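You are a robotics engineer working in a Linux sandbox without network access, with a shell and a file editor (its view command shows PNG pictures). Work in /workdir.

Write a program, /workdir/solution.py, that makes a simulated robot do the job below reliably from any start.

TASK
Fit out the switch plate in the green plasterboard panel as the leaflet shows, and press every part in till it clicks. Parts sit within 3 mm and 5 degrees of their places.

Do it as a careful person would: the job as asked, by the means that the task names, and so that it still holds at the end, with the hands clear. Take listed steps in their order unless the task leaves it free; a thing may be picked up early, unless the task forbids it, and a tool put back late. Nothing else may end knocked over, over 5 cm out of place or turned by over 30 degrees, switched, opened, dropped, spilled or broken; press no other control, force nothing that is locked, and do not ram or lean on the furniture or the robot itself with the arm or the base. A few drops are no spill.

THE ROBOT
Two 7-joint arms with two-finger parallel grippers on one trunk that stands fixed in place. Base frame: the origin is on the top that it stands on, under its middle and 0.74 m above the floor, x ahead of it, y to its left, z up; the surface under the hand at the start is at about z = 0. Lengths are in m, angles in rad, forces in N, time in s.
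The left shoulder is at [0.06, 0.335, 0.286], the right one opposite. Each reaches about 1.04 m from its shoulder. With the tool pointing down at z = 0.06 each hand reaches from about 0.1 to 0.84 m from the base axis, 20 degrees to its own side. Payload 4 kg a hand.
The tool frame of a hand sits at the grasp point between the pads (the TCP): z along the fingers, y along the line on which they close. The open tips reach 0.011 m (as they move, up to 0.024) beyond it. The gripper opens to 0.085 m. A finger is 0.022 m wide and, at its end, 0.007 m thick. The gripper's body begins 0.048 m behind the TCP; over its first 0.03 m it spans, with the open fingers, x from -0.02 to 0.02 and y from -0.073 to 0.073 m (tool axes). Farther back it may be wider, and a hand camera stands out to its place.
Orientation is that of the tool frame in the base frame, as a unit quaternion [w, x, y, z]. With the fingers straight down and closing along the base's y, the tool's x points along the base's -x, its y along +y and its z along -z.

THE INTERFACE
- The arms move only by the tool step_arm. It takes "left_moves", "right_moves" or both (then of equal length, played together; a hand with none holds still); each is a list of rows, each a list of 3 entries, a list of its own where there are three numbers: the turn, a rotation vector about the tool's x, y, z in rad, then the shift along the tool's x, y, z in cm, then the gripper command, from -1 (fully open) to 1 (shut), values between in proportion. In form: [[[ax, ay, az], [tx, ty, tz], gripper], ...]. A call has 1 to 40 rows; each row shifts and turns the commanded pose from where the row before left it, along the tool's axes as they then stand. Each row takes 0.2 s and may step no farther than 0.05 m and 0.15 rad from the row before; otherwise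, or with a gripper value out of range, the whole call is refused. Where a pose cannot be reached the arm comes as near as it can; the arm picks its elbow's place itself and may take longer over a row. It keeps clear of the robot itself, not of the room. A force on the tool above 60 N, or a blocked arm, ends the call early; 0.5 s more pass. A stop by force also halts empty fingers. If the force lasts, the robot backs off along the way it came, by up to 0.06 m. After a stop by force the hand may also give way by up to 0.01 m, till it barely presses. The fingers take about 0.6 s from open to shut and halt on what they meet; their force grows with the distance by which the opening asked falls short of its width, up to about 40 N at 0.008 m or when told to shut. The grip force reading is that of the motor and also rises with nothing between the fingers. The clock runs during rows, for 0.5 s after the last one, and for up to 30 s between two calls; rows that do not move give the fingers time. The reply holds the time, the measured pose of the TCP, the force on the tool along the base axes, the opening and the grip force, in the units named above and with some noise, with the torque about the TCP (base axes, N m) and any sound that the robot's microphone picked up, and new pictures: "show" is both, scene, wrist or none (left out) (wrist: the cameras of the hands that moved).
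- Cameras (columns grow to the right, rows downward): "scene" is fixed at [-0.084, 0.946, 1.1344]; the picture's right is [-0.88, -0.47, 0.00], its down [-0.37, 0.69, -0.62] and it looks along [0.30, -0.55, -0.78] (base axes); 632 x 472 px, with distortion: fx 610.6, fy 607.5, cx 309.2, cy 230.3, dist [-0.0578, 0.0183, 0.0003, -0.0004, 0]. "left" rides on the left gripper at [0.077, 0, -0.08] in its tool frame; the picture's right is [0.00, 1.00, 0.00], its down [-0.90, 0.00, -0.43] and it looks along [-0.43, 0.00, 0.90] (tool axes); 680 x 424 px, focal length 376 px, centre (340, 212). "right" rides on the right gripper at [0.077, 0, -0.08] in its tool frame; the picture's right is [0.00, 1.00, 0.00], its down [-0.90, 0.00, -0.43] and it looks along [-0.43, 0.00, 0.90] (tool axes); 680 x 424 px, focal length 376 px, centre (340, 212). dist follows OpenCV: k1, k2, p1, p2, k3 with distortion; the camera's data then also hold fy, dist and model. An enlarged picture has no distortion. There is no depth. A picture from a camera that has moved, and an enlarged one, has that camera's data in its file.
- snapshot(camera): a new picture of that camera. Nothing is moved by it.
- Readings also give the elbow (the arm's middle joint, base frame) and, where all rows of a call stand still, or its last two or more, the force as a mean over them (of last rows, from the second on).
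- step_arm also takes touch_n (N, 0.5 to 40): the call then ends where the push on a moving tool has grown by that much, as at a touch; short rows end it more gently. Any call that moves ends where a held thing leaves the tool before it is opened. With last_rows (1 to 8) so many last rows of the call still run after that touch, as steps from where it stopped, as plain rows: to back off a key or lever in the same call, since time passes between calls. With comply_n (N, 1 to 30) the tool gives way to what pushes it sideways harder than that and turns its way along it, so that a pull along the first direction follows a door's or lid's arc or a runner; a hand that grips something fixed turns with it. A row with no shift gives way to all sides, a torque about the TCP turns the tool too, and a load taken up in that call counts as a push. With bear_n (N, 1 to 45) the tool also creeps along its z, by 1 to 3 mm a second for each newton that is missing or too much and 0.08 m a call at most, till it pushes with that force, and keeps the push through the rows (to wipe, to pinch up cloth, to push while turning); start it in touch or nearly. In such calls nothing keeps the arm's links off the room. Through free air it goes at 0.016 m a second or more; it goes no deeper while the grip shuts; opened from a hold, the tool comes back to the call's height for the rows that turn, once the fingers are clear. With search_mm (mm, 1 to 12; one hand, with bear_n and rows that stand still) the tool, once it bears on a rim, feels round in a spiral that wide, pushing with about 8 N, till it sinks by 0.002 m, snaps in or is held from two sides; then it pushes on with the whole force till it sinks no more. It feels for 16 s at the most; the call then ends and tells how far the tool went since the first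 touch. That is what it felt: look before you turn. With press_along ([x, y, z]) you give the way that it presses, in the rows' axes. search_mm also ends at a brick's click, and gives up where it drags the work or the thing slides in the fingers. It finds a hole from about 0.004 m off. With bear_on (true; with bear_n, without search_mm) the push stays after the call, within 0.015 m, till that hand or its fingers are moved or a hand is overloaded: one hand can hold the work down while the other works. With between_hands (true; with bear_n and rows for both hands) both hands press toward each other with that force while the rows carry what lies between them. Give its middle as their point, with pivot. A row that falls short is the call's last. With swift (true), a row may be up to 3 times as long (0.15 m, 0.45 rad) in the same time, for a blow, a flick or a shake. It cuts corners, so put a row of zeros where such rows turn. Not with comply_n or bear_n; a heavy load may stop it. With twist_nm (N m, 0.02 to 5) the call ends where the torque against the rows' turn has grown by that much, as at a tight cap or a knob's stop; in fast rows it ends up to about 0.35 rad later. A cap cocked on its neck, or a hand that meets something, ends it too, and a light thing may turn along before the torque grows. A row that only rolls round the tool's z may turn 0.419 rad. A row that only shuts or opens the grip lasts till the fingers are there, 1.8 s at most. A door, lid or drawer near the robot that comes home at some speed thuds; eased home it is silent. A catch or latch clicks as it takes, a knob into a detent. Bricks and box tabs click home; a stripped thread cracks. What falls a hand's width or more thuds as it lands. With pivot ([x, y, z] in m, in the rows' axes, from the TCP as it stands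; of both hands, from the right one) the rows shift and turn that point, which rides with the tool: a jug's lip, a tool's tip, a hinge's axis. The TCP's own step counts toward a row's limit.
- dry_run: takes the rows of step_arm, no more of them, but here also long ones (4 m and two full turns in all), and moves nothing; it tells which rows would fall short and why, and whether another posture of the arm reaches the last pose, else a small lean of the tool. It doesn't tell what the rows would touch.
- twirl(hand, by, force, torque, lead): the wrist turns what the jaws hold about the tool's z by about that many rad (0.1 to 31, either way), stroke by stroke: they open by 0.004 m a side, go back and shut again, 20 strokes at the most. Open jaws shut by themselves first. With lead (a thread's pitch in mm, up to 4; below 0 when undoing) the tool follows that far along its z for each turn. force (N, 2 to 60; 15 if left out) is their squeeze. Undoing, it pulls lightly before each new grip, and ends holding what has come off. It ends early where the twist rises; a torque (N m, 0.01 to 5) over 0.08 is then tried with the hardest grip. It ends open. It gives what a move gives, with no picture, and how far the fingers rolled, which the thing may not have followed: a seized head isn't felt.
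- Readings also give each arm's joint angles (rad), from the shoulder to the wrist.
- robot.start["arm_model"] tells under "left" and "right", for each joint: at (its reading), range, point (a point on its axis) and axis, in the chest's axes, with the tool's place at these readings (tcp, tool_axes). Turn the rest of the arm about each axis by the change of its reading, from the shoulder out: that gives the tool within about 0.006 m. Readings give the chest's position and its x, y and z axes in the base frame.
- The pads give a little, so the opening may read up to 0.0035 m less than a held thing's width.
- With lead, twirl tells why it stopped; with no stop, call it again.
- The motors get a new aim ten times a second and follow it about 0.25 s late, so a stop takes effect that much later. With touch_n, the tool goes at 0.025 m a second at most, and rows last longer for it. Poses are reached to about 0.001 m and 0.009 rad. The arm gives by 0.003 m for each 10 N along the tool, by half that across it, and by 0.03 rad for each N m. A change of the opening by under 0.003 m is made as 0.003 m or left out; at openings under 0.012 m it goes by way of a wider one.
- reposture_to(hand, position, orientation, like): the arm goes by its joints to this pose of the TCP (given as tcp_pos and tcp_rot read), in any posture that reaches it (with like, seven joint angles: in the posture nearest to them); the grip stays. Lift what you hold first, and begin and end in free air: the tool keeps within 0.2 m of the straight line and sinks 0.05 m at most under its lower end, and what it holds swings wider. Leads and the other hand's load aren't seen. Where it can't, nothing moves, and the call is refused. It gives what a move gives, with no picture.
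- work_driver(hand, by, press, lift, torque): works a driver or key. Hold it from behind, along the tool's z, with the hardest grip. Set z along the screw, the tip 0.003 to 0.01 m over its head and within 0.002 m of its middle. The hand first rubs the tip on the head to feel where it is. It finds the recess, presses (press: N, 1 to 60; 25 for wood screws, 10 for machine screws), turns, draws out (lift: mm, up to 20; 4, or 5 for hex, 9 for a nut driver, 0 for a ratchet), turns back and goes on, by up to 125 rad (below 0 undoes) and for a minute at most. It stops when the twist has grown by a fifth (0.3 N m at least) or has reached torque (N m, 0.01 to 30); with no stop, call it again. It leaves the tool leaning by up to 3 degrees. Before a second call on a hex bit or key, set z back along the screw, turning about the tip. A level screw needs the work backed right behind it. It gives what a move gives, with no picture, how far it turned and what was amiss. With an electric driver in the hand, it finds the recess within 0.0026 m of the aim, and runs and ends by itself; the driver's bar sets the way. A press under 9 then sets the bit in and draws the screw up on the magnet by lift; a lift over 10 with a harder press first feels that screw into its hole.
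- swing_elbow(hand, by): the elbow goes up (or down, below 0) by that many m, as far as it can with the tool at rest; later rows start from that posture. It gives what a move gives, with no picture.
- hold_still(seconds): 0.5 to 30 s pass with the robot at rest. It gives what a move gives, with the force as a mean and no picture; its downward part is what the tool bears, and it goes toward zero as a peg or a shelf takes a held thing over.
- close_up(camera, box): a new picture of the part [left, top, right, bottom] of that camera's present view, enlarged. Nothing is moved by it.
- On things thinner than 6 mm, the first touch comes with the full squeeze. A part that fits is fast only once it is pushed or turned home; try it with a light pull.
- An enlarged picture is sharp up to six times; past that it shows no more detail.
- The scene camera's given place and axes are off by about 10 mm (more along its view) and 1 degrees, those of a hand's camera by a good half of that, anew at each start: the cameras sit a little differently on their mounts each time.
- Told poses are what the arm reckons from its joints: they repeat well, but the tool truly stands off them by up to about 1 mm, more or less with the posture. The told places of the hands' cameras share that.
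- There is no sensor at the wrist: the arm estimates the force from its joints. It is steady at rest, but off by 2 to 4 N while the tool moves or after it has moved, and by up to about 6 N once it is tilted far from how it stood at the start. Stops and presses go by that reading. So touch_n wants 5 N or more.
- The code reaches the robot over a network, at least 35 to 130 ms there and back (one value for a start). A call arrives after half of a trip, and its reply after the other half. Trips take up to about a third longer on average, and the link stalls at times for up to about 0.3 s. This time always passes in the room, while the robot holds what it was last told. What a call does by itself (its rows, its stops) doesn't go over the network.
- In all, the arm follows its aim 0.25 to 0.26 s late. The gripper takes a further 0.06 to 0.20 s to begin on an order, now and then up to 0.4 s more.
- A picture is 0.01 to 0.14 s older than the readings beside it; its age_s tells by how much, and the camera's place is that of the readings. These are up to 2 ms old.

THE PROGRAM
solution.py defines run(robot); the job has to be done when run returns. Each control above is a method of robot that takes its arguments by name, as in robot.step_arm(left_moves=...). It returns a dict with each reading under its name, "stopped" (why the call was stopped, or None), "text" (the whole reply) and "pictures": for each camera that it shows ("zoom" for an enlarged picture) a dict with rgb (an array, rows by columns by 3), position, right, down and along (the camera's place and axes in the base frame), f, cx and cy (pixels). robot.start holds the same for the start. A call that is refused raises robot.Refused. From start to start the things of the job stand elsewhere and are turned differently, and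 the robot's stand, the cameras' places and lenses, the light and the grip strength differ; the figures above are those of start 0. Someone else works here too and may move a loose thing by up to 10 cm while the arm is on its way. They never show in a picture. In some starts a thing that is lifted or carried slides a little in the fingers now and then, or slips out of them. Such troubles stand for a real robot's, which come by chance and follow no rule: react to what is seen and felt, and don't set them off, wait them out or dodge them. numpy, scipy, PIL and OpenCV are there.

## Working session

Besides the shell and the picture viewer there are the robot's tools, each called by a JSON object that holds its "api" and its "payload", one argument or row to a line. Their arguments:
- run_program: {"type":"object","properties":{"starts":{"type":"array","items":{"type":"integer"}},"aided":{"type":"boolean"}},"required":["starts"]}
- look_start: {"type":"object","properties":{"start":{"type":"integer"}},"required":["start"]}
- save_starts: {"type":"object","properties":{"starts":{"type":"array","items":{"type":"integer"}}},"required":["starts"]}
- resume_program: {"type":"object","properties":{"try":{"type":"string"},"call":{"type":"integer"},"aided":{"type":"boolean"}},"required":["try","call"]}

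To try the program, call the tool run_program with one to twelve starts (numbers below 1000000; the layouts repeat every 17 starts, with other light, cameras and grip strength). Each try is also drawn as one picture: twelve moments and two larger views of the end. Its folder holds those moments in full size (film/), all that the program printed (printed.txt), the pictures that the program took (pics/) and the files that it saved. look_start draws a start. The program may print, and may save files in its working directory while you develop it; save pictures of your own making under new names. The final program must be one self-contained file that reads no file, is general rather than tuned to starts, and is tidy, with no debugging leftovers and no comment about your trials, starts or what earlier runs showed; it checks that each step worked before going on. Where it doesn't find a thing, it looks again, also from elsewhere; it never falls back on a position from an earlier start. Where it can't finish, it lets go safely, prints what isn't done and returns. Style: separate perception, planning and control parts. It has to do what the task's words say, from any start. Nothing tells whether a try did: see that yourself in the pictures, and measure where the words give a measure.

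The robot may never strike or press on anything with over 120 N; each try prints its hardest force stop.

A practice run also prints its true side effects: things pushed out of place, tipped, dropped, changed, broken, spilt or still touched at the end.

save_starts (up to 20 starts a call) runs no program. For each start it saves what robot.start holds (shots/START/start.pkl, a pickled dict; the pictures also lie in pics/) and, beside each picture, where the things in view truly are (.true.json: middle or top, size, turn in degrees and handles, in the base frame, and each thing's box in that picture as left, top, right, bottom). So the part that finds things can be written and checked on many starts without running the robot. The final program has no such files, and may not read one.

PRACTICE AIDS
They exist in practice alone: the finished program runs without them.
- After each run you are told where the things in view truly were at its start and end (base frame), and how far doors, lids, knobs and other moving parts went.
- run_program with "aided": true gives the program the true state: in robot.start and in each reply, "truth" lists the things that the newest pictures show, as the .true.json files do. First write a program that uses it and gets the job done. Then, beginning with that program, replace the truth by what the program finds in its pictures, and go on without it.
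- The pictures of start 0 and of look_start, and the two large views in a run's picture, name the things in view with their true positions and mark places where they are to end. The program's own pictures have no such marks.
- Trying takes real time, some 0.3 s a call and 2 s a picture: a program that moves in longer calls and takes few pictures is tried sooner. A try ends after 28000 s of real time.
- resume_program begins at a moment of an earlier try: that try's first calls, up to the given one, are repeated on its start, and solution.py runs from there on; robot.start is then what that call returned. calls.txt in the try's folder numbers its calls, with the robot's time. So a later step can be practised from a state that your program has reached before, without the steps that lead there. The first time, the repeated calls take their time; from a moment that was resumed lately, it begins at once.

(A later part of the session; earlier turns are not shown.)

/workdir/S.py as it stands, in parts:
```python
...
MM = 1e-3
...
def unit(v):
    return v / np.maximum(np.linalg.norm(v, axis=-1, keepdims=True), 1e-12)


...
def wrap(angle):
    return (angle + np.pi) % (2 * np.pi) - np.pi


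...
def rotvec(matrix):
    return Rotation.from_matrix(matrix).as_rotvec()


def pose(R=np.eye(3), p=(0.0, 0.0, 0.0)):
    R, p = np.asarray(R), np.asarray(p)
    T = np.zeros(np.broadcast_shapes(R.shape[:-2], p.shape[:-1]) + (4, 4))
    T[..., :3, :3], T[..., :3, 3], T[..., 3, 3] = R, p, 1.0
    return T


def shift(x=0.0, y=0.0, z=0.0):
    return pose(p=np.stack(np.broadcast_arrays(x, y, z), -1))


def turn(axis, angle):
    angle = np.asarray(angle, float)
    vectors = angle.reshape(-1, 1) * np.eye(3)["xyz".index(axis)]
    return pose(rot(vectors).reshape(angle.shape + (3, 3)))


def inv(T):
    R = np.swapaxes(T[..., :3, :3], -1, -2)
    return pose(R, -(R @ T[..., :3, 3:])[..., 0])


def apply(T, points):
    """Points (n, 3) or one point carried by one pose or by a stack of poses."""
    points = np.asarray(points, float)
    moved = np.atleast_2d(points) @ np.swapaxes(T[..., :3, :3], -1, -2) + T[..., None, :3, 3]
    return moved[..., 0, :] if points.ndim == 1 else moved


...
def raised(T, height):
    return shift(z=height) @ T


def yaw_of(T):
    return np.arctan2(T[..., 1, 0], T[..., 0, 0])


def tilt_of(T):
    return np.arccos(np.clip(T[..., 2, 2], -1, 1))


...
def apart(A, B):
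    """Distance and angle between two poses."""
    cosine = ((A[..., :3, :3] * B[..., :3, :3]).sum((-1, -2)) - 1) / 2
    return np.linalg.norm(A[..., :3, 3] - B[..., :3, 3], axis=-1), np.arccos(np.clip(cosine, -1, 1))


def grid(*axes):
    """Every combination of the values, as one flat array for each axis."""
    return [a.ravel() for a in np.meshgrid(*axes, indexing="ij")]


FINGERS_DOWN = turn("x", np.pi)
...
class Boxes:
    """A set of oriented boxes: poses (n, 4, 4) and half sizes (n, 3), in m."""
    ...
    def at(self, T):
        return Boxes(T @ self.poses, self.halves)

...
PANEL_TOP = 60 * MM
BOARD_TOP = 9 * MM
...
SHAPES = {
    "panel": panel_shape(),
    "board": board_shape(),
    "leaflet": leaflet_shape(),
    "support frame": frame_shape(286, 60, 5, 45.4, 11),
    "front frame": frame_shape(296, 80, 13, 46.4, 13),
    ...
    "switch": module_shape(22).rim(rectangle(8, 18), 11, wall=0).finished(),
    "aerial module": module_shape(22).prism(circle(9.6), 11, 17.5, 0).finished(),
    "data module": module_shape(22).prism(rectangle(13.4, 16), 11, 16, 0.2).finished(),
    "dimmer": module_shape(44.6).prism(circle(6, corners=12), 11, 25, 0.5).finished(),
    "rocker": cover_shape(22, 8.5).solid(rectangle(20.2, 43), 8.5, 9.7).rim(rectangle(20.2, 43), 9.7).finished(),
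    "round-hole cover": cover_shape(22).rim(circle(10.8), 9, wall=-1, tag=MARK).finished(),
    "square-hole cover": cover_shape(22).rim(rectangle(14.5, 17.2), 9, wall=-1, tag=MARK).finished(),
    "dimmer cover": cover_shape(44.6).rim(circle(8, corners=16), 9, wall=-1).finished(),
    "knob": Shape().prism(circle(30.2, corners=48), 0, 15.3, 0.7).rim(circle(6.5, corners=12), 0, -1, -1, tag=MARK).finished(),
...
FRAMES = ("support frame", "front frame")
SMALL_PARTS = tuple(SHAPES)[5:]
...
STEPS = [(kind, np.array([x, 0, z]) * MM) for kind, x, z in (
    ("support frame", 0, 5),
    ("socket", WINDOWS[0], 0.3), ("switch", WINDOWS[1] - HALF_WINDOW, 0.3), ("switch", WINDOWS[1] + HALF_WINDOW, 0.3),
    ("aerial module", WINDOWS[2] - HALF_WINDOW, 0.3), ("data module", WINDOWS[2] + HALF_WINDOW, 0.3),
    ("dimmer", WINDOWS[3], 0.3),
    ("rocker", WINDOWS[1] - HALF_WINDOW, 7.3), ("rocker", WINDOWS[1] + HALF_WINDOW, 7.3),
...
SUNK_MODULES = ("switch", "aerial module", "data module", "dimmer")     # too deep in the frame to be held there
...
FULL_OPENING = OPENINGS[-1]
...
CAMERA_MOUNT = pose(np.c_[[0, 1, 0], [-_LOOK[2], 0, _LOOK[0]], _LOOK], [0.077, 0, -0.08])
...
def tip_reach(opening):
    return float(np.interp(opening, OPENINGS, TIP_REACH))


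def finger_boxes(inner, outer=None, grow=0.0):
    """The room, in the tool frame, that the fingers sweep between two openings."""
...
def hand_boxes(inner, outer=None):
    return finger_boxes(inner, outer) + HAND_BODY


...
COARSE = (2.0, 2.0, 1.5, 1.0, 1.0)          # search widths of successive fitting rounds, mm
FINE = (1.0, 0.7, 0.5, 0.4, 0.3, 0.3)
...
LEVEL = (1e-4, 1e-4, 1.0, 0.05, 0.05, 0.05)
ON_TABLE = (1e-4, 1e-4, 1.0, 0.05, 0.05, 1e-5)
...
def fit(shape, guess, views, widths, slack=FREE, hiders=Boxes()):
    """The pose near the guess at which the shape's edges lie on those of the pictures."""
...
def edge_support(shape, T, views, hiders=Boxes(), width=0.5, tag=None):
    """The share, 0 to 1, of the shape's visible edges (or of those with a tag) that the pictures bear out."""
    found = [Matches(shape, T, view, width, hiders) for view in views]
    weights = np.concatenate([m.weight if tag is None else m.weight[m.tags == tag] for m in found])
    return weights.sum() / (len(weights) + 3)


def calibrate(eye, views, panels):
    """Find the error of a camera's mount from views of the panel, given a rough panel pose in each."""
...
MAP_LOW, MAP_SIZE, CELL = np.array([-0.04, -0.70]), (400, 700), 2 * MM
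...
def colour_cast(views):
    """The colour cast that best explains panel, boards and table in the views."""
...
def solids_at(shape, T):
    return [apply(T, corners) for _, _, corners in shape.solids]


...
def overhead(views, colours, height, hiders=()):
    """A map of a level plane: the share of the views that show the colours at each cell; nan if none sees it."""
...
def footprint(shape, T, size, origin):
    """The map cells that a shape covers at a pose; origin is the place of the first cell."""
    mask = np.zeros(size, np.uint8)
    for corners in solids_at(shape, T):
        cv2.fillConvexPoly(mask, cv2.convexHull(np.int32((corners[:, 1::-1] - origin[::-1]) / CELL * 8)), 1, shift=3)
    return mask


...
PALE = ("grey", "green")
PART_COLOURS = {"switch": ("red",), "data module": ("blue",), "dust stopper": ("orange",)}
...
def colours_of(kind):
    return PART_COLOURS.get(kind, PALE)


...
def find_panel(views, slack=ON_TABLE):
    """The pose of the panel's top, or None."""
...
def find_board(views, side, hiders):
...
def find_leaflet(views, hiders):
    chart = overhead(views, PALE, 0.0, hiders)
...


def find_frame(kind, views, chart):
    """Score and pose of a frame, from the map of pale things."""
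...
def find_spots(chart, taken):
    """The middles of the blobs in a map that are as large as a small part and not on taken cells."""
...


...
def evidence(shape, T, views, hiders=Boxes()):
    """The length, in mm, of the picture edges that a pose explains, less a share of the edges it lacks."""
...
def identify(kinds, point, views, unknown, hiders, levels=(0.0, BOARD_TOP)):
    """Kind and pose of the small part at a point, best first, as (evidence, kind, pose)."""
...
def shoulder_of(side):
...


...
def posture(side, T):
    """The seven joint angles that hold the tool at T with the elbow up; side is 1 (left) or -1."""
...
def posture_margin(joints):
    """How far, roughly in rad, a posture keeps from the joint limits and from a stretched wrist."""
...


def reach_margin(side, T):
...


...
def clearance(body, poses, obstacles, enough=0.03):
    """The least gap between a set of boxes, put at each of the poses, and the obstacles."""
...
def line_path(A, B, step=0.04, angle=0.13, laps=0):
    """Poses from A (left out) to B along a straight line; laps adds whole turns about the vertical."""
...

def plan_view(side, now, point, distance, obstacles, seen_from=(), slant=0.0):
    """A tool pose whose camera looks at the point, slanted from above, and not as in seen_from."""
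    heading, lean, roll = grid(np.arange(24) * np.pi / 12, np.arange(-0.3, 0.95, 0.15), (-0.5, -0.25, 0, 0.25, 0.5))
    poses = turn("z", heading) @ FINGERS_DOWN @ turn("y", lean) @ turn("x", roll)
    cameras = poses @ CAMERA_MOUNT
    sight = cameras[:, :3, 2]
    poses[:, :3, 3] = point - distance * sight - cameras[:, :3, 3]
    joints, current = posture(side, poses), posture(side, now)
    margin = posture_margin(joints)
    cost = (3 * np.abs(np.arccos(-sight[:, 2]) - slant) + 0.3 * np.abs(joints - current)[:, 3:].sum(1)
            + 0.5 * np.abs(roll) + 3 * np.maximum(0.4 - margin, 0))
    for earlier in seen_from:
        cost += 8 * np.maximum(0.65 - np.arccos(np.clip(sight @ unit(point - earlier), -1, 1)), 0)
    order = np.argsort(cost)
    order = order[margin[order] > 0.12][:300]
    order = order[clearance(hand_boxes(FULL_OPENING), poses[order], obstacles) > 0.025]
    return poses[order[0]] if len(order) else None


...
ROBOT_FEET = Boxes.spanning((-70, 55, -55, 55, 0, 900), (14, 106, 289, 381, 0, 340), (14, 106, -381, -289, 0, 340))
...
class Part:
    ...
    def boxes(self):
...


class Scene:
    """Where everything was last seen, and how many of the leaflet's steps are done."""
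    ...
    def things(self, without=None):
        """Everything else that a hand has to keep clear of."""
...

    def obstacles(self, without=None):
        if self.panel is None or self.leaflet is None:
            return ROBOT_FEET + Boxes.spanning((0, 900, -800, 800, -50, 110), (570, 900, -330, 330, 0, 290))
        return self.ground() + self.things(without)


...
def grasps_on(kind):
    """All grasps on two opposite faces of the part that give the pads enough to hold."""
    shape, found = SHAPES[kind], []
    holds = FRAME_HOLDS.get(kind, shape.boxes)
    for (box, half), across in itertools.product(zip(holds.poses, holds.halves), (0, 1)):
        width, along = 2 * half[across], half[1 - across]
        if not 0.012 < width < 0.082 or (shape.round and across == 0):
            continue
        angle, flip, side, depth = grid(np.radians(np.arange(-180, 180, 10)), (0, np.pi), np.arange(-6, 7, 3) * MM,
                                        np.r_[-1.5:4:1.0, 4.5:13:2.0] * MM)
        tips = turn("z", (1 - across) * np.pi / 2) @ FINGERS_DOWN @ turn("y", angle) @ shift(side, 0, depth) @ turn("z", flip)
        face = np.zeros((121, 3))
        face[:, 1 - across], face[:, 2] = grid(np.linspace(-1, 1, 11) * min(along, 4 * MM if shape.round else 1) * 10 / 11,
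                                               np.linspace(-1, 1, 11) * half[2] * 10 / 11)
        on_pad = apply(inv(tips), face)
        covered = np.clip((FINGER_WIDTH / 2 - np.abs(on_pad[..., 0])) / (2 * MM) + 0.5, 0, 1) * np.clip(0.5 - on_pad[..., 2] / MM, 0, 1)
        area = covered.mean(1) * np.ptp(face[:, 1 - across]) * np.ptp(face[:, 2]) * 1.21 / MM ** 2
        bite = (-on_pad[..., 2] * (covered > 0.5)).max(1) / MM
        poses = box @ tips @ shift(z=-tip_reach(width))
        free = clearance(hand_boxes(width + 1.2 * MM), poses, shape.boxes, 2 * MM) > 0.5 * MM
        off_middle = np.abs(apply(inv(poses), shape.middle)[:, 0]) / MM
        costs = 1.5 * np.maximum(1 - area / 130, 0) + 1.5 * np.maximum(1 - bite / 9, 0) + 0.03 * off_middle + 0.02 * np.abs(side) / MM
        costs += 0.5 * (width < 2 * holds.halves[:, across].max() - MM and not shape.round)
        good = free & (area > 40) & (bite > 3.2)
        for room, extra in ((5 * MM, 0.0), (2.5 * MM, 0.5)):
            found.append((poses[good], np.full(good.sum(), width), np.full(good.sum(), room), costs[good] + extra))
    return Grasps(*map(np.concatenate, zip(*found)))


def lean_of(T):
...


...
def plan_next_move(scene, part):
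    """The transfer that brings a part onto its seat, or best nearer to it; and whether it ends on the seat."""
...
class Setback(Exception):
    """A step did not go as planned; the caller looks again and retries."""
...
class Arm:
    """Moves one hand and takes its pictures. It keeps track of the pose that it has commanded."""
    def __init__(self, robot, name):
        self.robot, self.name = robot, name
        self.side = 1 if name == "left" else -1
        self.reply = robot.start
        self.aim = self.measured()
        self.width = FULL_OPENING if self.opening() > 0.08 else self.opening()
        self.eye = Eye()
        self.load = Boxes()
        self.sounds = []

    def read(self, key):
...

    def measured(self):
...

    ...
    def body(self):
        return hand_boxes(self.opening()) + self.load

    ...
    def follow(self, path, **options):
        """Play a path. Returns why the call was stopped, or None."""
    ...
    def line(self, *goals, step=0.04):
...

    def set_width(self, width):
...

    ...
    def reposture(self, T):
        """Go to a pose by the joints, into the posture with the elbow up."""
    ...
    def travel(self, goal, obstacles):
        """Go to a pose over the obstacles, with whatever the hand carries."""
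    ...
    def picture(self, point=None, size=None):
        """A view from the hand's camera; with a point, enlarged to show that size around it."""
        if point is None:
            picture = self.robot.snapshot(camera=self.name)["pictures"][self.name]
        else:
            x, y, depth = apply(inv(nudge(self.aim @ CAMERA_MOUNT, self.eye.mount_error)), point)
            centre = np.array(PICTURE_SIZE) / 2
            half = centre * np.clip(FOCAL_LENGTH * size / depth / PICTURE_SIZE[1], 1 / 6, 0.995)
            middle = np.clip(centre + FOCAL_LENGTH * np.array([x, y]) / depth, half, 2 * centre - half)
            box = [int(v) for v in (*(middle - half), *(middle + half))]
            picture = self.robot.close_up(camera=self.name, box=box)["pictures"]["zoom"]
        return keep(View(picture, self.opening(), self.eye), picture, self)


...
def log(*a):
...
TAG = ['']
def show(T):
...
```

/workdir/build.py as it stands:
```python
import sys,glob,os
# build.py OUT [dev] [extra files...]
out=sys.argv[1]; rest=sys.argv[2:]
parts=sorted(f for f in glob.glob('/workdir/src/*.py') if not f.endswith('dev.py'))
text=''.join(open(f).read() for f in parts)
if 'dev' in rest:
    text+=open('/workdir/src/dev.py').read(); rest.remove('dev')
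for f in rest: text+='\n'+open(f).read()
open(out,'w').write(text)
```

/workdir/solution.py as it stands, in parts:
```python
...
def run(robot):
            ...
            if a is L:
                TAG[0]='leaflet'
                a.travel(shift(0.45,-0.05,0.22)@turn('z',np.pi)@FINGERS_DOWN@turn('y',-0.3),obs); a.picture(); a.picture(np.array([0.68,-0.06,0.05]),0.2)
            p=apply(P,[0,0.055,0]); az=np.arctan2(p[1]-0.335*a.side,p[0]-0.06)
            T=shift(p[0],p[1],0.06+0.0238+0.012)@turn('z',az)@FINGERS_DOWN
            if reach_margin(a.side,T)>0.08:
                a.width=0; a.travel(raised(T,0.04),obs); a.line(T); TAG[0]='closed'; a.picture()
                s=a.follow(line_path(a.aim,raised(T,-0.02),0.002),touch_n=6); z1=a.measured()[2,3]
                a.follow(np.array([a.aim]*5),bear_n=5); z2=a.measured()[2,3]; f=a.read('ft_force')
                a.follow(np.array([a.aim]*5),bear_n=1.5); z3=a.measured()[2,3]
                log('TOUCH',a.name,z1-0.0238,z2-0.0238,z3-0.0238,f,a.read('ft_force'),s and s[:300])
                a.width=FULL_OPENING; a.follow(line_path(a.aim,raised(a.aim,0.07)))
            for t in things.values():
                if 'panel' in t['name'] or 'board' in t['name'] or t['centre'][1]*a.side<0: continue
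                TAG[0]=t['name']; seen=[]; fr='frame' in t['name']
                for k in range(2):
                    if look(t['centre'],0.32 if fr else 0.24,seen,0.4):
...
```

```bash
cd /workdir && sed -i 's/np.r_\[-1.5:4:1.0, 4.5:13:2.0\]/np.r_[-4.5:4:1.0, 4.5:13:2.0]/; s/good = free \& (area > 40) \& (bite > 3.2)/good = free \& (area > 22) \& (bite > 3.2)/; s/costs = 1.5 \* np.maximum(1 - area \/ 130, 0)/costs = 3 * np.maximum(1 - area \/ 50, 0) + 1.5 * np.maximum(1 - area \/ 130, 0)/' src/d2_grasps.py && python3 build.py S.py dev && python3 /tmp/t11.py 2>&1 | sed -n 12,16p
cat > src/f_job.py <<'E'


# ======================================================================================
# Control: looking round
# ======================================================================================

SURVEY_POINTS = ((0.27, 0.20), (0.52, 0.20), (0.54, 0.44), (0.27, 0.44))
CALIBRATION_VIEWS = ((-2.4, 0.45, 0.30), (-1.4, 0.1, 0.26), (-0.4, 0.45, 0.34), (0.5, 0.1, 0.26), (1.5, 0.45, 0.30),
                     (2.2, 0.1, 0.28))      # heading from the arm's own, lean and distance


class Workcell:
    """Both arms, and the scene as their cameras have shown it."""

    def __init__(self, robot):
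        self.arms = {1: Arm(robot, "left"), -1: Arm(robot, "right")}
        self.scene = Scene()

    def use(self, side):
        """The arm of that side, once the other is out of its way."""
        other = self.arms[-side]
        park = shift(0.30, -0.58 * side, 0.27) @ turn("z", -0.8 * side) @ FINGERS_DOWN
        if apart(other.aim, park)[0] > 0.02:
            other.travel(park, self.scene.obstacles())
            other.reposture(park)
        return self.arms[side]

    def look_at(self, arm, point, distance, size=None, earlier=(), slant=0.0):
        """A view of a point, from another direction than the earlier views."""
        obstacles = self.scene.obstacles()
        for further in (0.0, 0.05, 0.10):
            T = plan_view(arm, point, distance + further, obstacles, [view.origin for view in earlier], slant)
            if T is not None:
                arm.travel(T, obstacles)
                return arm.picture(point, size)
        raise Setback(f"the {arm.name} camera cannot be brought over {np.round(point, 2)}")

    def look_round(self, arm, point, distance, size=None, count=2, slant=0.4):
        views = []
        for _ in range(count):
            views.append(self.look_at(arm, point, distance, size, views, slant))
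        return views

    def search_panel(self, arm, slack=ON_TABLE):
        """Look for the panel from above, from one place after another."""
        known = [] if self.scene.panel is None else [self.scene.panel[:2, 3]]
        self.scene.panel = None
        for x, y in known + [(0.35, 0.0), (0.35, 0.15), (0.35, -0.15), (0.25, 0.0), (0.48, 0.0)]:
            view = self.look_at(arm, np.array([x, y, PANEL_TOP]), 0.36)
            if not known:
                arm.eye.cast = colour_cast([view])
            if (T := find_panel([view], slack)) is not None:
                self.scene.panel = shift(*T[:2, 3], PANEL_TOP) @ turn("z", yaw_of(T))
                return
        raise Setback("the panel is not to be seen")

    def calibrate_camera(self, arm):
        """Find how the arm's camera sits on its mount, from views round the panel."""
        slack = (0.03, 0.03, 0.1, 0.05, 0.05, 0.05)
        self.search_panel(arm, slack)
        middle, views, panels = self.scene.panel[:3, 3], [], []
        ahead = np.arctan2(*(middle - shoulder_of(arm.side))[1::-1])
        for heading, lean, distance in CALIBRATION_VIEWS:
            T = aimed(turn("z", ahead + heading * arm.side) @ FINGERS_DOWN @ turn("y", lean), middle, distance)
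            if reach_margin(arm.side, T) > 0.1 and clearance(arm.body(), T[None], self.scene.obstacles())[0] > 0.015:
                arm.travel(T, self.scene.obstacles())
                view = arm.picture()
                if (panel := find_panel([view], slack)) is not None:
                    views.append(view)
                    panels.append(panel)
        if len(views) < 4:
            raise Setback(f"too few views of the panel for the {arm.name} camera")
        self.scene.panel, misfits = calibrate(arm.eye, views, panels)
        log("calibrated", arm.name, arm.eye.mount_error, np.round(misfits, 1), show(self.scene.panel))
        if misfits.max() > 8:
            arm.eye.mount_error = np.zeros(6)
            raise Setback("the panel moved while it was being measured")
        arm.calibrated = True

    def survey(self):
        """Find the panel, the furniture and all loose parts afresh."""
        scene, views = self.scene, {}
        for side in (-1, 1):
            arm = self.use(side)
            if not arm.calibrated:
                self.calibrate_camera(arm)
            TAG[0] = "survey"
            views[side] = [self.look_at(arm, np.array([x, y * side, 0.0]), 0.38) for x, y in SURVEY_POINTS]
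            arm.eye.cast = colour_cast(views[side])
        self.search_panel(self.arms[1])
        every, hiders = views[1] + views[-1], solids_at(scene.plate(), scene.panel)
        scene.leaflet = find_leaflet(every, hiders)
        scene.boards = [find_board(views[side], side, hiders) for side in views]
        hiders += [*SHAPES["leaflet"].boxes.at(scene.leaflet).corners(), *ROBOT_FEET.corners()]
        charts = {colours: overhead(every, colours, BOARD_TOP, hiders) for colours in (PALE, *PART_COLOURS.values())}
        wanted = [kind for kind, _ in STEPS[scene.steps_done:]]
        scene.loose, taken = [], np.zeros(MAP_SIZE, np.uint8)
        for kind in FRAMES:
            if kind in wanted:
                score, T = find_frame(kind, every, np.where(taken, 0, charts[PALE]))
                log("frame", kind, score, show(T))
                if score > 0.4:
                    scene.loose.append(Part(kind, T))
                    taken |= cv2.dilate(footprint(SHAPES[kind], T, MAP_SIZE, MAP_LOW), np.ones((5, 5)))
        spots = [(colours, point) for colours, chart in charts.items() for point in find_spots(chart, taken > 0)]
        scene.unknown = [point for _, point in spots]
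        for colours, point in sorted(spots, key=lambda spot: (spot[1][1] < 0, spot[1][0])):
            self.identify_spot(point, [kind for kind in SMALL_PARTS if kind in wanted and colours_of(kind) == colours])

    def identify_spot(self, point, kinds):
        """Look closely at an unknown thing and, if it is one of the kinds, add it to the loose parts."""
        scene = self.scene
        if not kinds:
            return
        TAG[0] = "spot"
        views = self.look_round(self.use(1 if point[1] > 0 else -1), point, 0.24, 0.12)
        plate = scene.plate().boxes.at(scene.panel)
        unknown = [*plate.corners(), *SHAPES["leaflet"].boxes.at(scene.leaflet).corners()]
        unknown += [corners for part in scene.loose if colours_of(part.kind) == colours_of(kinds[0])
                    for corners in solids_at(part.shape, part.pose)]
        found = identify(kinds, point, views, unknown, plate)
        support = edge_support(SHAPES[found[0][1]], found[0][2], views, plate) if found else 0
        log("spot", point, views[0].number, support, found and (round(found[0][0]), found[0][1], show(found[0][2])))
        if support > 0.5:
            scene.loose.append(Part(*found[0][1:]))
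            scene.unknown = [other for other in scene.unknown if other is not point]


# ======================================================================================
# Control: picking, placing and pressing
# ======================================================================================

PRESS_OPENINGS = {"socket": 38 * MM, "aerial module": 16 * MM, "data module": 20 * MM, "dimmer": 14 * MM,
                  "round-hole cover": 16 * MM, "square-hole cover": 20 * MM, "dimmer cover": 16 * MM}


class Fitter:
    """Takes the parts one by one to their seats."""

    def __init__(self, cell):
        self.cell, self.scene = cell, cell.scene

    def measure(self, arm, part):
        """Measure a loose part anew with the camera of the arm that is to take it."""
        TAG[0] = "measure"
        frame = part.kind in FRAMES
        views = self.cell.look_round(arm, part.middle(), 0.30 if frame else 0.22, None if frame else 0.09)
        hiders = self.scene.things(part) + SHAPES["panel"].boxes.at(self.scene.panel)
        guesses = [part.pose @ turn("x", roll) for roll in ((0, -0.1, 0.1) if frame else (0,))]
        poses = [fit(part.shape, guess, views, widths, hiders=hiders) for guess in guesses for widths in (COARSE + FINE, FINE)]
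        T = max(poses, key=lambda T: edge_support(part.shape, T, views, hiders))
        support = edge_support(part.shape, T, views, hiders)
        log("measured", part.kind, views[0].number, support, show(T), apart(T, part.pose))
        if support < 0.45:
            raise Setback(f"the {part.kind} is no longer where it was")
        part.pose = T

    def pick(self, arm, part, plan):
        """Grip the part and lift it clear. Returns its pose in the tool frame."""
        grasp, tool = plan.grasp, plan.source @ plan.grasp.poses
        arm.width = float(grasp.openings)
        arm.travel(tool @ shift(z=-0.04), self.scene.obstacles())
        TAG[0] = "hover"
        view = arm.picture(part.middle(), 2.6 * min(part.shape.radius, 0.06))
        hiders = self.scene.things(part)
        seen = fit(part.shape, plan.source, [view], FINE, (0.01, 0.01, 0.01, MM, MM, 0.3 * MM), hiders)
        support = edge_support(part.shape, seen, [view], hiders)
        log("hover", view.number, support, (seen - plan.source)[:3, 3] / MM, "lean", np.degrees(lean_of(tool)), "w", grasp.widths, grasp.rooms)
        if support < 0.4:
            raise Setback(f"the {part.kind} is no longer where it was")
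        if arm.follow(line_path(arm.aim, tool, 0.01), touch_n=9):
            raise Setback(f"the fingers met something beside the {part.kind}")
        log("  at grasp", (inv(tool) @ arm.measured())[:3, 3] / MM)
        arm.set_width(0.0)
        log("  gripped", arm.opening(), arm.read("ft_force"))
        if abs(arm.opening() - grasp.widths + 0.5 * MM) > 2.5 * MM:
            raise Setback(f"the fingers did not close on the {part.kind}")
        held = inv(grasp.poses)
        self.scene.loose.remove(part)
        arm.held = Part(part.kind, held)
        arm.line(raised(arm.aim, 0.02), step=0.01)

    def measure_held(self, arm):
        """Find how the part lies between the fingers."""
        held = arm.held
        TAG[0] = "held"
        view = arm.picture(apply(arm.aim @ held.pose, held.shape.middle), 2.4 * held.shape.radius)
        guess = view.tool @ held.pose
        poses = [fit(held.shape, guess, [view], widths, (0.1, 0.1, 0.1, 0.003, 0.003, 0.003)) for widths in (COARSE + FINE, FINE)]
        T = max(poses, key=lambda T: evidence(held.shape, T, [view]))
        support = edge_support(held.shape, T, [view])
        change = inv(view.tool) @ T @ inv(held.pose)
        log("held", view.number, support, "turn", np.round(np.degrees(rotvec(change[:3, :3])), 1),
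            "shift", np.round((inv(view.tool) @ T - held.pose)[:3, 3] / MM, 2))
        held.pose = inv(view.tool) @ T

    def set_down(self, arm, plan):
        held = arm.held
        arm.travel(raised(plan.goal, 0.015) @ inv(held.pose), self.scene.obstacles())
        self.measure_held(arm)
        tool = plan.goal @ inv(held.pose)
        arm.line(raised(tool, 0.006))
        stopped = arm.follow(line_path(arm.aim, raised(tool, -0.004), MM), touch_n=5)
        log("  set down", stopped and stopped[:40], (arm.measured() - tool)[:3, 3] / MM, arm.read("ft_force"))
        self.let_go(arm, float(plan.grasp.openings))
        part = Part(held.kind, plan.goal)
        self.scene.loose.append(part)
        return part

    def let_go(self, arm, opening):
        arm.follow(np.array([arm.aim] * 4), bear_n=1.5)
        arm.held = None
        arm.set_width(opening)
        arm.line(arm.aim @ shift(z=-0.035), step=0.015)

    def measure_plate(self, arm, view=None):
        TAG[0] = "plate"
        view, plate = arm.picture(), self.scene.plate()
        hiders = arm.held.boxes().at(view.tool) if arm.held else Boxes()
        T = fit(plate, self.scene.panel, [view], COARSE + FINE, (1e-4, 1e-4, 1.0, 0.05, 0.05, 0.001), hiders)
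        support = edge_support(plate, T, [view], hiders)
        log("plate", view.number, support, np.round((inv(self.scene.panel) @ T)[:3, 3] / MM, 2), np.degrees(wrap(yaw_of(T) - yaw_of(self.scene.panel))))
        if support < 0.4:
            raise Setback("the panel is no longer where it was")
        self.scene.panel = T

    def insert(self, arm, plan):
        scene, held = self.scene, arm.held
        spin = inv(scene.seat()) @ plan.goal
        heights = np.arange(0.004, 0.08, 0.002)
        gaps = clearance(held.shape.boxes, raised(plan.goal, heights), scene.obstacles())
        hover = heights[np.argmax(gaps > 6 * MM)]
        arm.travel(raised(plan.goal, hover + 0.012) @ inv(held.pose), scene.obstacles())
        self.measure_held(arm)
        arm.line(raised(plan.goal, hover) @ inv(held.pose))
        self.measure_plate(arm)
        arm.line(raised(scene.seat() @ spin, hover) @ inv(held.pose))
        self.measure_held(arm)
        self.measure_plate(arm)
        tool = scene.seat() @ spin @ inv(held.pose)
        arm.line(raised(tool, hover))
        where = lambda: (np.round((inv(scene.seat()) @ arm.measured() @ held.pose)[:3, 3] / MM, 2), np.round(arm.read("ft_force"), 1), arm.sounds)
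        arm.sounds = []
        log("  above", *where())
        arm.follow(np.concatenate([line_path(arm.aim, raised(tool, 0.008), 0.005), line_path(raised(tool, 0.008), raised(tool, -0.002), MM)]), touch_n=6)
        log("  touch", *where())
        for force in (8,) if held.kind in SUNK_MODULES else (10, 25, 42):
            arm.follow(np.array([arm.aim] * 8), bear_n=force)
            log("  bear", force, *where())
        arm.follow(np.array([arm.aim] * 8), bear_n=1.5)
        log("  eased", *where())
        self.let_go(arm, float(plan.grasp.widths + 6 * MM))
        self.press(arm, spin)

    def press(self, arm, spin):
        scene = self.scene
        kind = STEPS[scene.steps_done][0]
        shape, opening = SHAPES[kind], PRESS_OPENINGS.get(kind, 0.0)
        heights = np.arange(-0.001, 0.04, 0.0001)
        tools = scene.seat() @ spin @ shift(z=heights + tip_reach(opening)) @ FINGERS_DOWN
        tool = tools[np.argmax(clearance(finger_boxes(opening), tools, shape.boxes.at(scene.seat() @ spin)) > 0)]
        tool = min((tool, tool @ turn("z", np.pi)), key=lambda T: apart(T, arm.aim)[1])
        arm.width = opening
        arm.line(raised(tool, 0.035))
        TAG[0] = "placed"
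        arm.picture(scene.seat()[:3, 3], 0.09)
        where = lambda: (np.round((arm.measured() - tool)[2, 3] / MM, 2), np.round(arm.read("ft_force"), 1), arm.sounds)
        arm.sounds = []
        arm.follow(np.concatenate([line_path(arm.aim, raised(tool, 0.008), 0.005), line_path(raised(tool, 0.008), raised(tool, -0.004), MM)]), touch_n=6)
        log("  press touch", *where())
        for force in (4, 15, 28, 42, 4):
            arm.follow(np.array([arm.aim] * 8), bear_n=force)
            log("  press", force, *where())
        arm.follow(line_path(arm.aim, raised(tool, 0.03), 0.01))

    def check(self, arm):
        scene = self.scene
        kind = STEPS[scene.steps_done][0]
        TAG[0] = "check"
        arm.width = FULL_OPENING
        views = self.cell.look_round(arm, scene.seat()[:3, 3], 0.26 if kind in FRAMES else 0.2, None if kind in FRAMES else 0.11)
        panel = fit(scene.plate(), scene.panel, views, FINE, LEVEL, SHAPES[kind].boxes.at(scene.seat()))
        seat, hiders = panel @ shift(*STEPS[scene.steps_done][1]), scene.plate().boxes.at(panel)
        T = fit(SHAPES[kind], seat, views, COARSE[2:] + FINE, hiders=hiders)
        log("CHECK", kind, views[0].number, edge_support(SHAPES[kind], T, views, hiders), show(inv(seat) @ T))

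    def fit_next(self):
        scene = self.scene
        kind = STEPS[scene.steps_done][0]
        log("==== STEP", scene.steps_done, kind, self.cell.arms[1].reply["time_s"])
        parts = [part for part in scene.loose if part.kind == kind]
        if not parts:
            raise Setback(f"the {kind} is not to be seen")
        part = min(parts, key=lambda part: tilt_of(part.pose))
        for _ in range(6):
            plan, seats = plan_next_move(scene, part)
            if plan is None:
                raise Setback(f"no way to take the {kind}")
            arm = self.cell.use(plan.side)
            self.measure(arm, part)
            plan, seats = plan_next_move(scene, part)
            if plan is None:
                raise Setback(f"no way to take the {kind}")
            arm = self.cell.use(plan.side)
            log("plan", arm.name, "seats" if seats else "moves", plan.cost, show(plan.goal))
            self.pick(arm, part, plan)
            if seats:
                self.insert(arm, plan)
                self.check(arm)
                scene.steps_done += 1
                return
            laid = part.times_laid + (tilt_of(plan.goal) > 1)
            part = self.set_down(arm, plan)
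            part.times_laid = laid


def run(robot):
    cell = Workcell(robot)
    fitter = Fitter(cell)
    surveyed = False
    for _ in range(5):
        try:
            cell.survey()
            while cell.scene.steps_done < len(STEPS):
                fitter.fit_next()
            break
        except Setback as setback:
            log("SETBACK", setback, [(a.reply["time_s"], a.sounds, a.opening(), show(a.aim)) for a in cell.arms.values()])
            for arm in cell.arms.values():
                if arm.held and not isinstance(setback, Slipped):
                    return
                arm.held = None
                if arm.aim[2, 3] < 0.2:
                    TAG[0] = "setback"
                    arm.picture()
                    arm.set_width(min(arm.opening() + 0.008, FULL_OPENING))
                    arm.follow(line_path(arm.aim, raised(arm.aim, 0.06)))
                    arm.width = FULL_OPENING
    log("END", cell.scene.steps_done)
E
python3 - <<'E'
p='/workdir/src/e_control.py'; s=open(p).read()
s=s.replace("        self.load = Boxes()\n","        self.calibrated = False\n        self.held = None        # the part in the fingers, with its pose in the tool frame\n")
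s=s.replace("hand_boxes(self.opening()) + self.load","hand_boxes(*sorted((self.opening(), self.opening() if self.held else self.width))) + (self.held.boxes() if self.held else Boxes())")
s=s.replace("        if point is None:\n            picture","        if size is None:\n            picture")
open(p,'w').write(s)
p='/workdir/src/d1_kinematics.py'; s=open(p).read()
a=s.index("def plan_view")
s=s[:a]+'''def aimed(T, point, distance):
    """The tool poses, shifted so that the camera looks at the point from that distance."""
    cameras = T @ CAMERA_MOUNT
    return pose(p=point - distance * cameras[..., :3, 2] - cameras[..., :3, 3]) @ T


def plan_view(arm, point, distance, obstacles, seen_from=(), slant=0.0):
    """A tool pose whose camera sees the point, slanted from above, and not as in seen_from; or None."""
    heading, lean, roll = grid(np.arange(24) * np.pi / 12, np.arange(-0.3, 0.95, 0.15), (-0.5, -0.25, 0, 0.25, 0.5))
    poses = aimed(turn("z", heading) @ FINGERS_DOWN @ turn("y", lean) @ turn("x", roll), point, distance)
    sight = (poses @ CAMERA_MOUNT)[:, :3, 2]
    joints, current = posture(arm.side, poses), posture(arm.side, arm.aim)
    margin = posture_margin(joints)
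    cost = (3 * np.abs(np.arccos(-sight[:, 2]) - slant) + 0.3 * np.abs(joints - current)[:, 3:].sum(1)
            + 0.5 * np.abs(roll) + 3 * np.maximum(0.4 - margin, 0))
    for earlier in seen_from:
        cost += 8 * np.maximum(0.65 - np.arccos(np.clip(sight @ unit(point - earlier), -1, 1)), 0)
    order = np.argsort(cost)
    order = order[margin[order] > 0.12][:300]
    order = order[clearance(arm.body(), poses[order], obstacles) > 0.025]
    return poses[order[0]] if len(order) else None
'''
open(p,'w').write(s)
p='/workdir/src/d2_grasps.py'; s=open(p).read()
s=s.replace("(0, 900, -800, 800, -50, 110)","(0, 900, -800, 800, -50, 90)")
open(p,'w').write(s)
E
python3 build.py solution.py dev && python3 -c "import solution"
```

```text
(<S.Transfer object at 0x7ff6c8c12f90>, True)
1 56 0.2474272740311806 2.1855883838897547 20.000000000000004 seat 214 spots 10 10
-1 4 0.5493127246879026 3.500156745627674 49.99999999999999 seat 214 spots 10 10
(<S.Transfer object at 0x7ff6c8c9d590>, True)
6.979903664611469e-05 ['p[420.6 264.8   9. ] yaw 0.2 z[-0.  0.]+1.00', 'p[ 418.8 -365.4    9. ] yaw -0.0 z[ 0. -0.]+1.00']
```

{"api": "run_program", "payload": {
  "starts": [17,18,19,21,27,33]
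}}

```text
start 17: the program ran to its end; ended at 497 s after 378 calls; force stops 0; side effects: switch support is still touched; picture: runs/014_start17/film.png
truly, at the start (base frame, m): plasterboard panel middle [0.299, 0.003, 0.03], turned 165.0 degrees; support frame middle [0.402, 0.496, 0.013], turned 16.0 degrees; socket module middle [0.277, 0.37, 0.03], turned 149.0 degrees; switch module middle [0.589, 0.386, 0.017], turned 9.0 degrees; rocker middle [0.289, -0.194, 0.014], turned -63.0 degrees; switch module middle [0.481, 0.348, 0.02], turned -168.0 degrees; rocker middle [0.217, -0.276, 0.005], turned 13.0 degrees; aerial module middle [0.59, 0.297, 0.017], turned -14.0 degrees; data module middle [0.471, 0.254, 0.02], turned 162.0 degrees; dimmer module middle [0.328, 0.253, 0.034], turned -100.0 degrees; round hole cover middle [0.361, -0.169, 0.014], turned -145.0 degrees; square hole cover middle [0.382, -0.23, 0.014], turned 101.0 degrees; dimmer cover middle [0.465, -0.185, 0.014], turned -90.0 degrees; front frame middle [0.42, -0.333, 0.016], turned 0.0 degrees; dimmer knob middle [0.565, -0.225, 0.017], turned -114.0 degrees; dust stopper middle [0.525, -0.159, 0.023], turned -167.0 degrees
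truly, at the end (base frame, m): plasterboard panel middle [0.299, 0.003, 0.03], turned 165.0 degrees; support frame middle [0.297, 0.003, 0.067], turned 165.0 degrees; switch module middle [0.589, 0.386, 0.017], turned 9.0 degrees; rocker middle [0.289, -0.194, 0.014], turned -63.0 degrees; rocker middle [0.217, -0.276, 0.005], turned 13.0 degrees; data module middle [0.471, 0.254, 0.02], turned 162.0 degrees; dimmer module middle [0.328, 0.253, 0.034], turned -100.0 degrees; round hole cover middle [0.361, -0.169, 0.014], turned -145.0 degrees; square hole cover middle [0.382, -0.23, 0.014], turned 101.0 degrees; dimmer cover middle [0.465, -0.185, 0.014], turned -90.0 degrees; front frame middle [0.42, -0.333, 0.016], turned 0.0 degrees; dimmer knob middle [0.565, -0.225, 0.017], turned -114.0 degrees; dust stopper middle [0.525, -0.159, 0.023], turned -167.0 degrees; cover board middle [0.42, -0.265, 0.005], turned -90.0 degrees; switch plate leaflet middle [0.685, 0.05, 0.133], turned -90.0 degrees; module board middle [0.42, 0.365, 0.005], turned -90.0 degrees

start 18: the program ran to its end; ended at 1074 s after 773 calls; force stops 0; side effects: none; picture: runs/014_start18/film.png
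truly, at the start (base frame, m): plasterboard panel middle [0.296, 0.018, 0.03], turned 13.0 degrees; support frame middle [0.378, 0.432, 0.015], turned 15.0 degrees; socket module middle [0.227, 0.326, 0.03], turned 17.0 degrees; switch module middle [0.397, 0.305, 0.02], turned 28.0 degrees; rocker middle [0.209, -0.203, 0.01], turned -15.0 degrees; switch module middle [0.327, 0.231, 0.02], turned 51.0 degrees; rocker middle [0.236, -0.293, 0.014], turned 44.0 degrees; aerial module middle [0.545, 0.275, 0.016], turned 14.0 degrees; data module middle [0.3, 0.296, 0.02], turned -25.0 degrees; dimmer module middle [0.215, 0.233, 0.034], turned 38.0 degrees; round hole cover middle [0.335, -0.235, 0.014], turned -90.0 degrees; square hole cover middle [0.335, -0.295, 0.014], turned -90.0 degrees; dimmer cover middle [0.485, -0.199, 0.014], turned 83.0 degrees; front frame middle [0.37, -0.383, 0.016], turned 0.0 degrees; dimmer knob middle [0.394, -0.289, 0.017], turned -78.0 degrees; dust stopper middle [0.422, -0.187, 0.02], turned -172.0 degrees
truly, at the end (base frame, m): plasterboard panel middle [0.296, 0.018, 0.03], turned 13.0 degrees; support frame middle [0.296, 0.018, 0.06], turned 13.0 degrees; socket module middle [0.192, -0.007, 0.056], turned 13.0 degrees; switch module middle [0.397, 0.305, 0.02], turned 28.0 degrees; rocker middle [0.209, -0.203, 0.01], turned -15.0 degrees; switch module middle [0.327, 0.231, 0.02], turned 51.0 degrees; rocker middle [0.236, -0.293, 0.014], turned 44.0 degrees; aerial module middle [0.545, 0.275, 0.016], turned 14.0 degrees; data module middle [0.3, 0.296, 0.02], turned -25.0 degrees; dimmer module middle [0.215, 0.233, 0.034], turned 38.0 degrees; round hole cover middle [0.335, -0.235, 0.014], turned -90.0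 degrees; square hole cover middle [0.335, -0.295, 0.014], turned -90.0 degrees; dimmer cover middle [0.485, -0.199, 0.014], turned 83.0 degrees; front frame middle [0.37, -0.383, 0.016], turned 0.0 degrees; dimmer knob middle [0.394, -0.289, 0.017], turned -78.0 degrees; dust stopper middle [0.422, -0.187, 0.02], turned -172.0 degrees

start 19: the program ran to its end; ended at 304 s after 224 calls; force stops 0; side effects: switch support is still touched; picture: runs/014_start19/film.png
truly, at the start (base frame, m): plasterboard panel middle [0.328, 0.09, 0.03], turned -176.0 degrees; support frame middle [0.405, 0.457, 0.015], turned 2.0 degrees; socket module middle [0.565, 0.379, 0.03], turned -6.0 degrees; switch module middle [0.254, 0.265, 0.019], turned -88.0 degrees; rocker middle [0.343, -0.139, 0.011], turned 119.0 degrees; switch module middle [0.38, 0.369, 0.02], turned -120.0 degrees; rocker middle [0.183, -0.265, 0.005], turned 47.0 degrees; aerial module middle [0.272, 0.367, 0.02], turned -36.0 degrees; data module middle [0.375, 0.246, 0.017], turned -78.0 degrees; dimmer module middle [0.529, 0.238, 0.029], turned 16.0 degrees; round hole cover middle [0.522, -0.161, 0.014], turned 125.0 degrees; square hole cover middle [0.498, -0.237, 0.014], turned -116.0 degrees; dimmer cover middle [0.575, -0.262, 0.014], turned 41.0 degrees; front frame middle [0.375, -0.394, 0.015], turned 29.0 degrees; dimmer knob middle [0.462, -0.164, 0.017], turned 37.0 degrees; dust stopper middle [0.307, -0.227, 0.023], turned -103.0 degrees
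truly, at the end (base frame, m): plasterboard panel middle [0.328, 0.09, 0.03], turned -176.0 degrees; support frame middle [0.329, 0.09, 0.065], turned -175.0 degrees; switch module middle [0.254, 0.265, 0.019], turned -88.0 degrees; rocker middle [0.343, -0.139, 0.011], turned 119.0 degrees; switch module middle [0.38, 0.369, 0.02], turned -120.0 degrees; rocker middle [0.183, -0.265, 0.005], turned 47.0 degrees; aerial module middle [0.272, 0.367, 0.02], turned -36.0 degrees; data module middle [0.375, 0.246, 0.017], turned -78.0 degrees; round hole cover middle [0.522, -0.161, 0.014], turned 125.0 degrees; square hole cover middle [0.498, -0.237, 0.014], turned -116.0 degrees; dimmer cover middle [0.575, -0.262, 0.014], turned 41.0 degrees; front frame middle [0.375, -0.394, 0.015], turned 29.0 degrees; dimmer knob middle [0.462, -0.164, 0.017], turned 37.0 degrees; dust stopper middle [0.307, -0.227, 0.023], turned -103.0 degrees; module board middle [0.408, 0.377, 0.005], turned -88.0 degrees; switch plate leaflet middle [0.685, 0.05, 0.133], turned -90.0 degrees

start 21: the program ran to its end; ended at 1112 s after 838 calls; force stops 0; side effects: none; picture: runs/014_start21/film.png
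truly, at the start (base frame, m): plasterboard panel middle [0.337, 0.132, 0.03], turned -162.0 degrees; support frame middle [0.51, 0.52, 0.011], turned -178.0 degrees; socket module middle [0.276, 0.388, 0.03], turned -93.0 degrees; switch module middle [0.443, 0.31, 0.02], turned -12.0 degrees; rocker middle [0.517, -0.16, 0.014], turned -135.0 degrees; switch module middle [0.484, 0.382, 0.02], turned -79.0 degrees; rocker middle [0.231, -0.287, 0.005], turned 1.0 degrees; aerial module middle [0.525, 0.435, 0.02], turned 79.0 degrees; data module middle [0.54, 0.365, 0.02], turned -2.0 degrees; dimmer module middle [0.337, 0.326, 0.034], turned -11.0 degrees; round hole cover middle [0.326, -0.136, 0.014], turned -136.0 degrees; square hole cover middle [0.44, -0.224, 0.014], turned 134.0 degrees; dimmer cover middle [0.329, -0.228, 0.014], turned -29.0 degrees; front frame middle [0.432, -0.312, 0.016], turned 0.0 degrees; dimmer knob middle [0.581, -0.192, 0.017], turned 87.0 degrees; dust stopper middle [0.517, -0.227, 0.023], turned -90.0 degrees
truly, at the end (base frame, m): plasterboard panel middle [0.337, 0.132, 0.03], turned -162.0 degrees; support frame middle [0.337, 0.132, 0.06], turned -162.0 degrees; socket module middle [0.438, 0.166, 0.056], turned -162.0 degrees; switch module middle [0.443, 0.31, 0.02], turned -12.0 degrees; rocker middle [0.517, -0.16, 0.014], turned -135.0 degrees; switch module middle [0.484, 0.382, 0.02], turned -79.0 degrees; rocker middle [0.231, -0.287, 0.005], turned 1.0 degrees; aerial module middle [0.525, 0.435, 0.02], turned 79.0 degrees; data module middle [0.54, 0.365, 0.02], turned -2.0 degrees; dimmer module middle [0.337, 0.326, 0.034], turned -11.0 degrees; round hole cover middle [0.326, -0.136, 0.014], turned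 -136.0 degrees; square hole cover middle [0.44, -0.224, 0.014], turned 134.0 degrees; dimmer cover middle [0.329, -0.228, 0.014], turned -29.0 degrees; front frame middle [0.432, -0.312, 0.016], turned 0.0 degrees; dimmer knob middle [0.581, -0.192, 0.017], turned 87.0 degrees; dust stopper middle [0.517, -0.227, 0.023], turned -90.0 degrees

start 27: the program ran to its end; ended at 1161 s after 891 calls; force stops 0; side effects: none; picture: runs/014_start27/film.png
truly, at the start (base frame, m): plasterboard panel middle [0.281, 0.006, 0.03], turned 88.0 degrees; support frame middle [0.42, 0.395, 0.015], turned 0.0 degrees; socket module middle [0.336, 0.319, 0.03], turned 175.0 degrees; switch module middle [0.415, 0.31, 0.027], turned -90.0 degrees; rocker middle [0.296, -0.253, 0.014], turned 99.0 degrees; switch module middle [0.366, 0.229, 0.02], turned 129.0 degrees; rocker middle [0.305, -0.295, 0.014], turned -90.0 degrees; aerial module middle [0.484, 0.313, 0.02], turned 0.0 degrees; data module middle [0.433, 0.217, 0.02], turned 133.0 degrees; dimmer module middle [0.241, 0.319, 0.03], turned -42.0 degrees; round hole cover middle [0.289, -0.199, 0.014], turned -94.0 degrees; square hole cover middle [0.4, -0.278, 0.014], turned 1.0 degrees; dimmer cover middle [0.586, -0.26, 0.012], turned -43.0 degrees; front frame middle [0.365, -0.441, 0.015], turned -30.0 degrees; dimmer knob middle [0.52, -0.203, 0.017], turned 37.0 degrees; dust stopper middle [0.388, -0.211, 0.023], turned -132.0 degrees
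truly, at the end (base frame, m): plasterboard panel middle [0.281, 0.006, 0.03], turned 88.0 degrees; support frame middle [0.281, 0.006, 0.06], turned -92.0 degrees; socket module middle [0.277, -0.101, 0.056], turned 88.0 degrees; switch module middle [0.415, 0.31, 0.027], turned -90.0 degrees; rocker middle [0.296, -0.253, 0.014], turned 99.0 degrees; switch module middle [0.366, 0.229, 0.02], turned 129.0 degrees; rocker middle [0.305, -0.295, 0.014], turned -90.0 degrees; aerial module middle [0.484, 0.313, 0.02], turned 0.0 degrees; data module middle [0.433, 0.217, 0.02], turned 133.0 degrees; dimmer module middle [0.241, 0.319, 0.03], turned -42.0 degrees; round hole cover middle [0.289, -0.199, 0.014], turned -94.0 degrees; square hole cover middle [0.4, -0.278, 0.014], turned 1.0 degrees; dimmer cover middle [0.586, -0.26, 0.012], turned -43.0 degrees; front frame middle [0.365, -0.441, 0.015], turned -30.0 degrees; dimmer knob middle [0.52, -0.203, 0.017], turned 37.0 degrees; dust stopper middle [0.388, -0.211, 0.023], turned -132.0 degrees

start 33: the program ran to its end; ended at 1209 s after 900 calls; force stops 0; side effects: none; picture: runs/014_start33/film.png
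truly, at the start (base frame, m): plasterboard panel middle [0.245, -0.021, 0.03], turned -4.0 degrees; support frame middle [0.41, 0.445, 0.014], turned -29.0 degrees; socket module middle [0.191, 0.194, 0.025], turned 19.0 degrees; switch module middle [0.392, 0.224, 0.02], turned 68.0 degrees; switch module middle [0.195, 0.283, 0.016], turned -177.0 degrees; rocker middle [0.255, -0.295, 0.014], turned -90.0 degrees; aerial module middle [0.436, 0.293, 0.02], turned -62.0 degrees; data module middle [0.498, 0.183, 0.017], turned -77.0 degrees; dimmer module middle [0.285, 0.221, 0.034], turned 13.0 degrees; round hole cover middle [0.328, -0.209, 0.014], turned 104.0 degrees; square hole cover middle [0.31, -0.283, 0.014], turned 18.0 degrees; dimmer cover middle [0.453, -0.231, 0.014], turned -42.0 degrees; front frame middle [0.37, -0.383, 0.016], turned 0.0 degrees; dimmer knob middle [0.515, -0.308, 0.017], turned -151.0 degrees; dust stopper middle [0.378, -0.286, 0.023], turned 136.0 degrees; switch plate leaflet middle [0.635, 0.0, 0.133], turned -90.0 degrees
truly, at the end (base frame, m): plasterboard panel middle [0.245, -0.021, 0.03], turned -4.0 degrees; support frame middle [0.245, -0.021, 0.06], turned 176.0 degrees; socket module middle [0.139, -0.014, 0.056], turned -4.0 degrees; switch module middle [0.391, 0.224, 0.02], turned 68.0 degrees; rocker middle [0.204, -0.192, 0.009], turned -72.0 degrees; switch module middle [0.195, 0.283, 0.016], turned -177.0 degrees; rocker middle [0.255, -0.295, 0.014], turned -90.0 degrees; aerial module middle [0.436, 0.293, 0.02], turned -62.0 degrees; data module middle [0.498, 0.183, 0.017], turned -77.0 degrees; dimmer module middle [0.285, 0.221, 0.034], turned 12.0 degrees; round hole cover middle [0.328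, -0.209, 0.014], turned 104.0 degrees; square hole cover middle [0.31, -0.283, 0.014], turned 18.0 degrees; dimmer cover middle [0.453, -0.231, 0.014], turned -42.0 degrees; front frame middle [0.37, -0.383, 0.016], turned 0.0 degrees; dimmer knob middle [0.515, -0.308, 0.017], turned -151.0 degrees; dust stopper middle [0.378, -0.286, 0.023], turned 136.0 degrees
```

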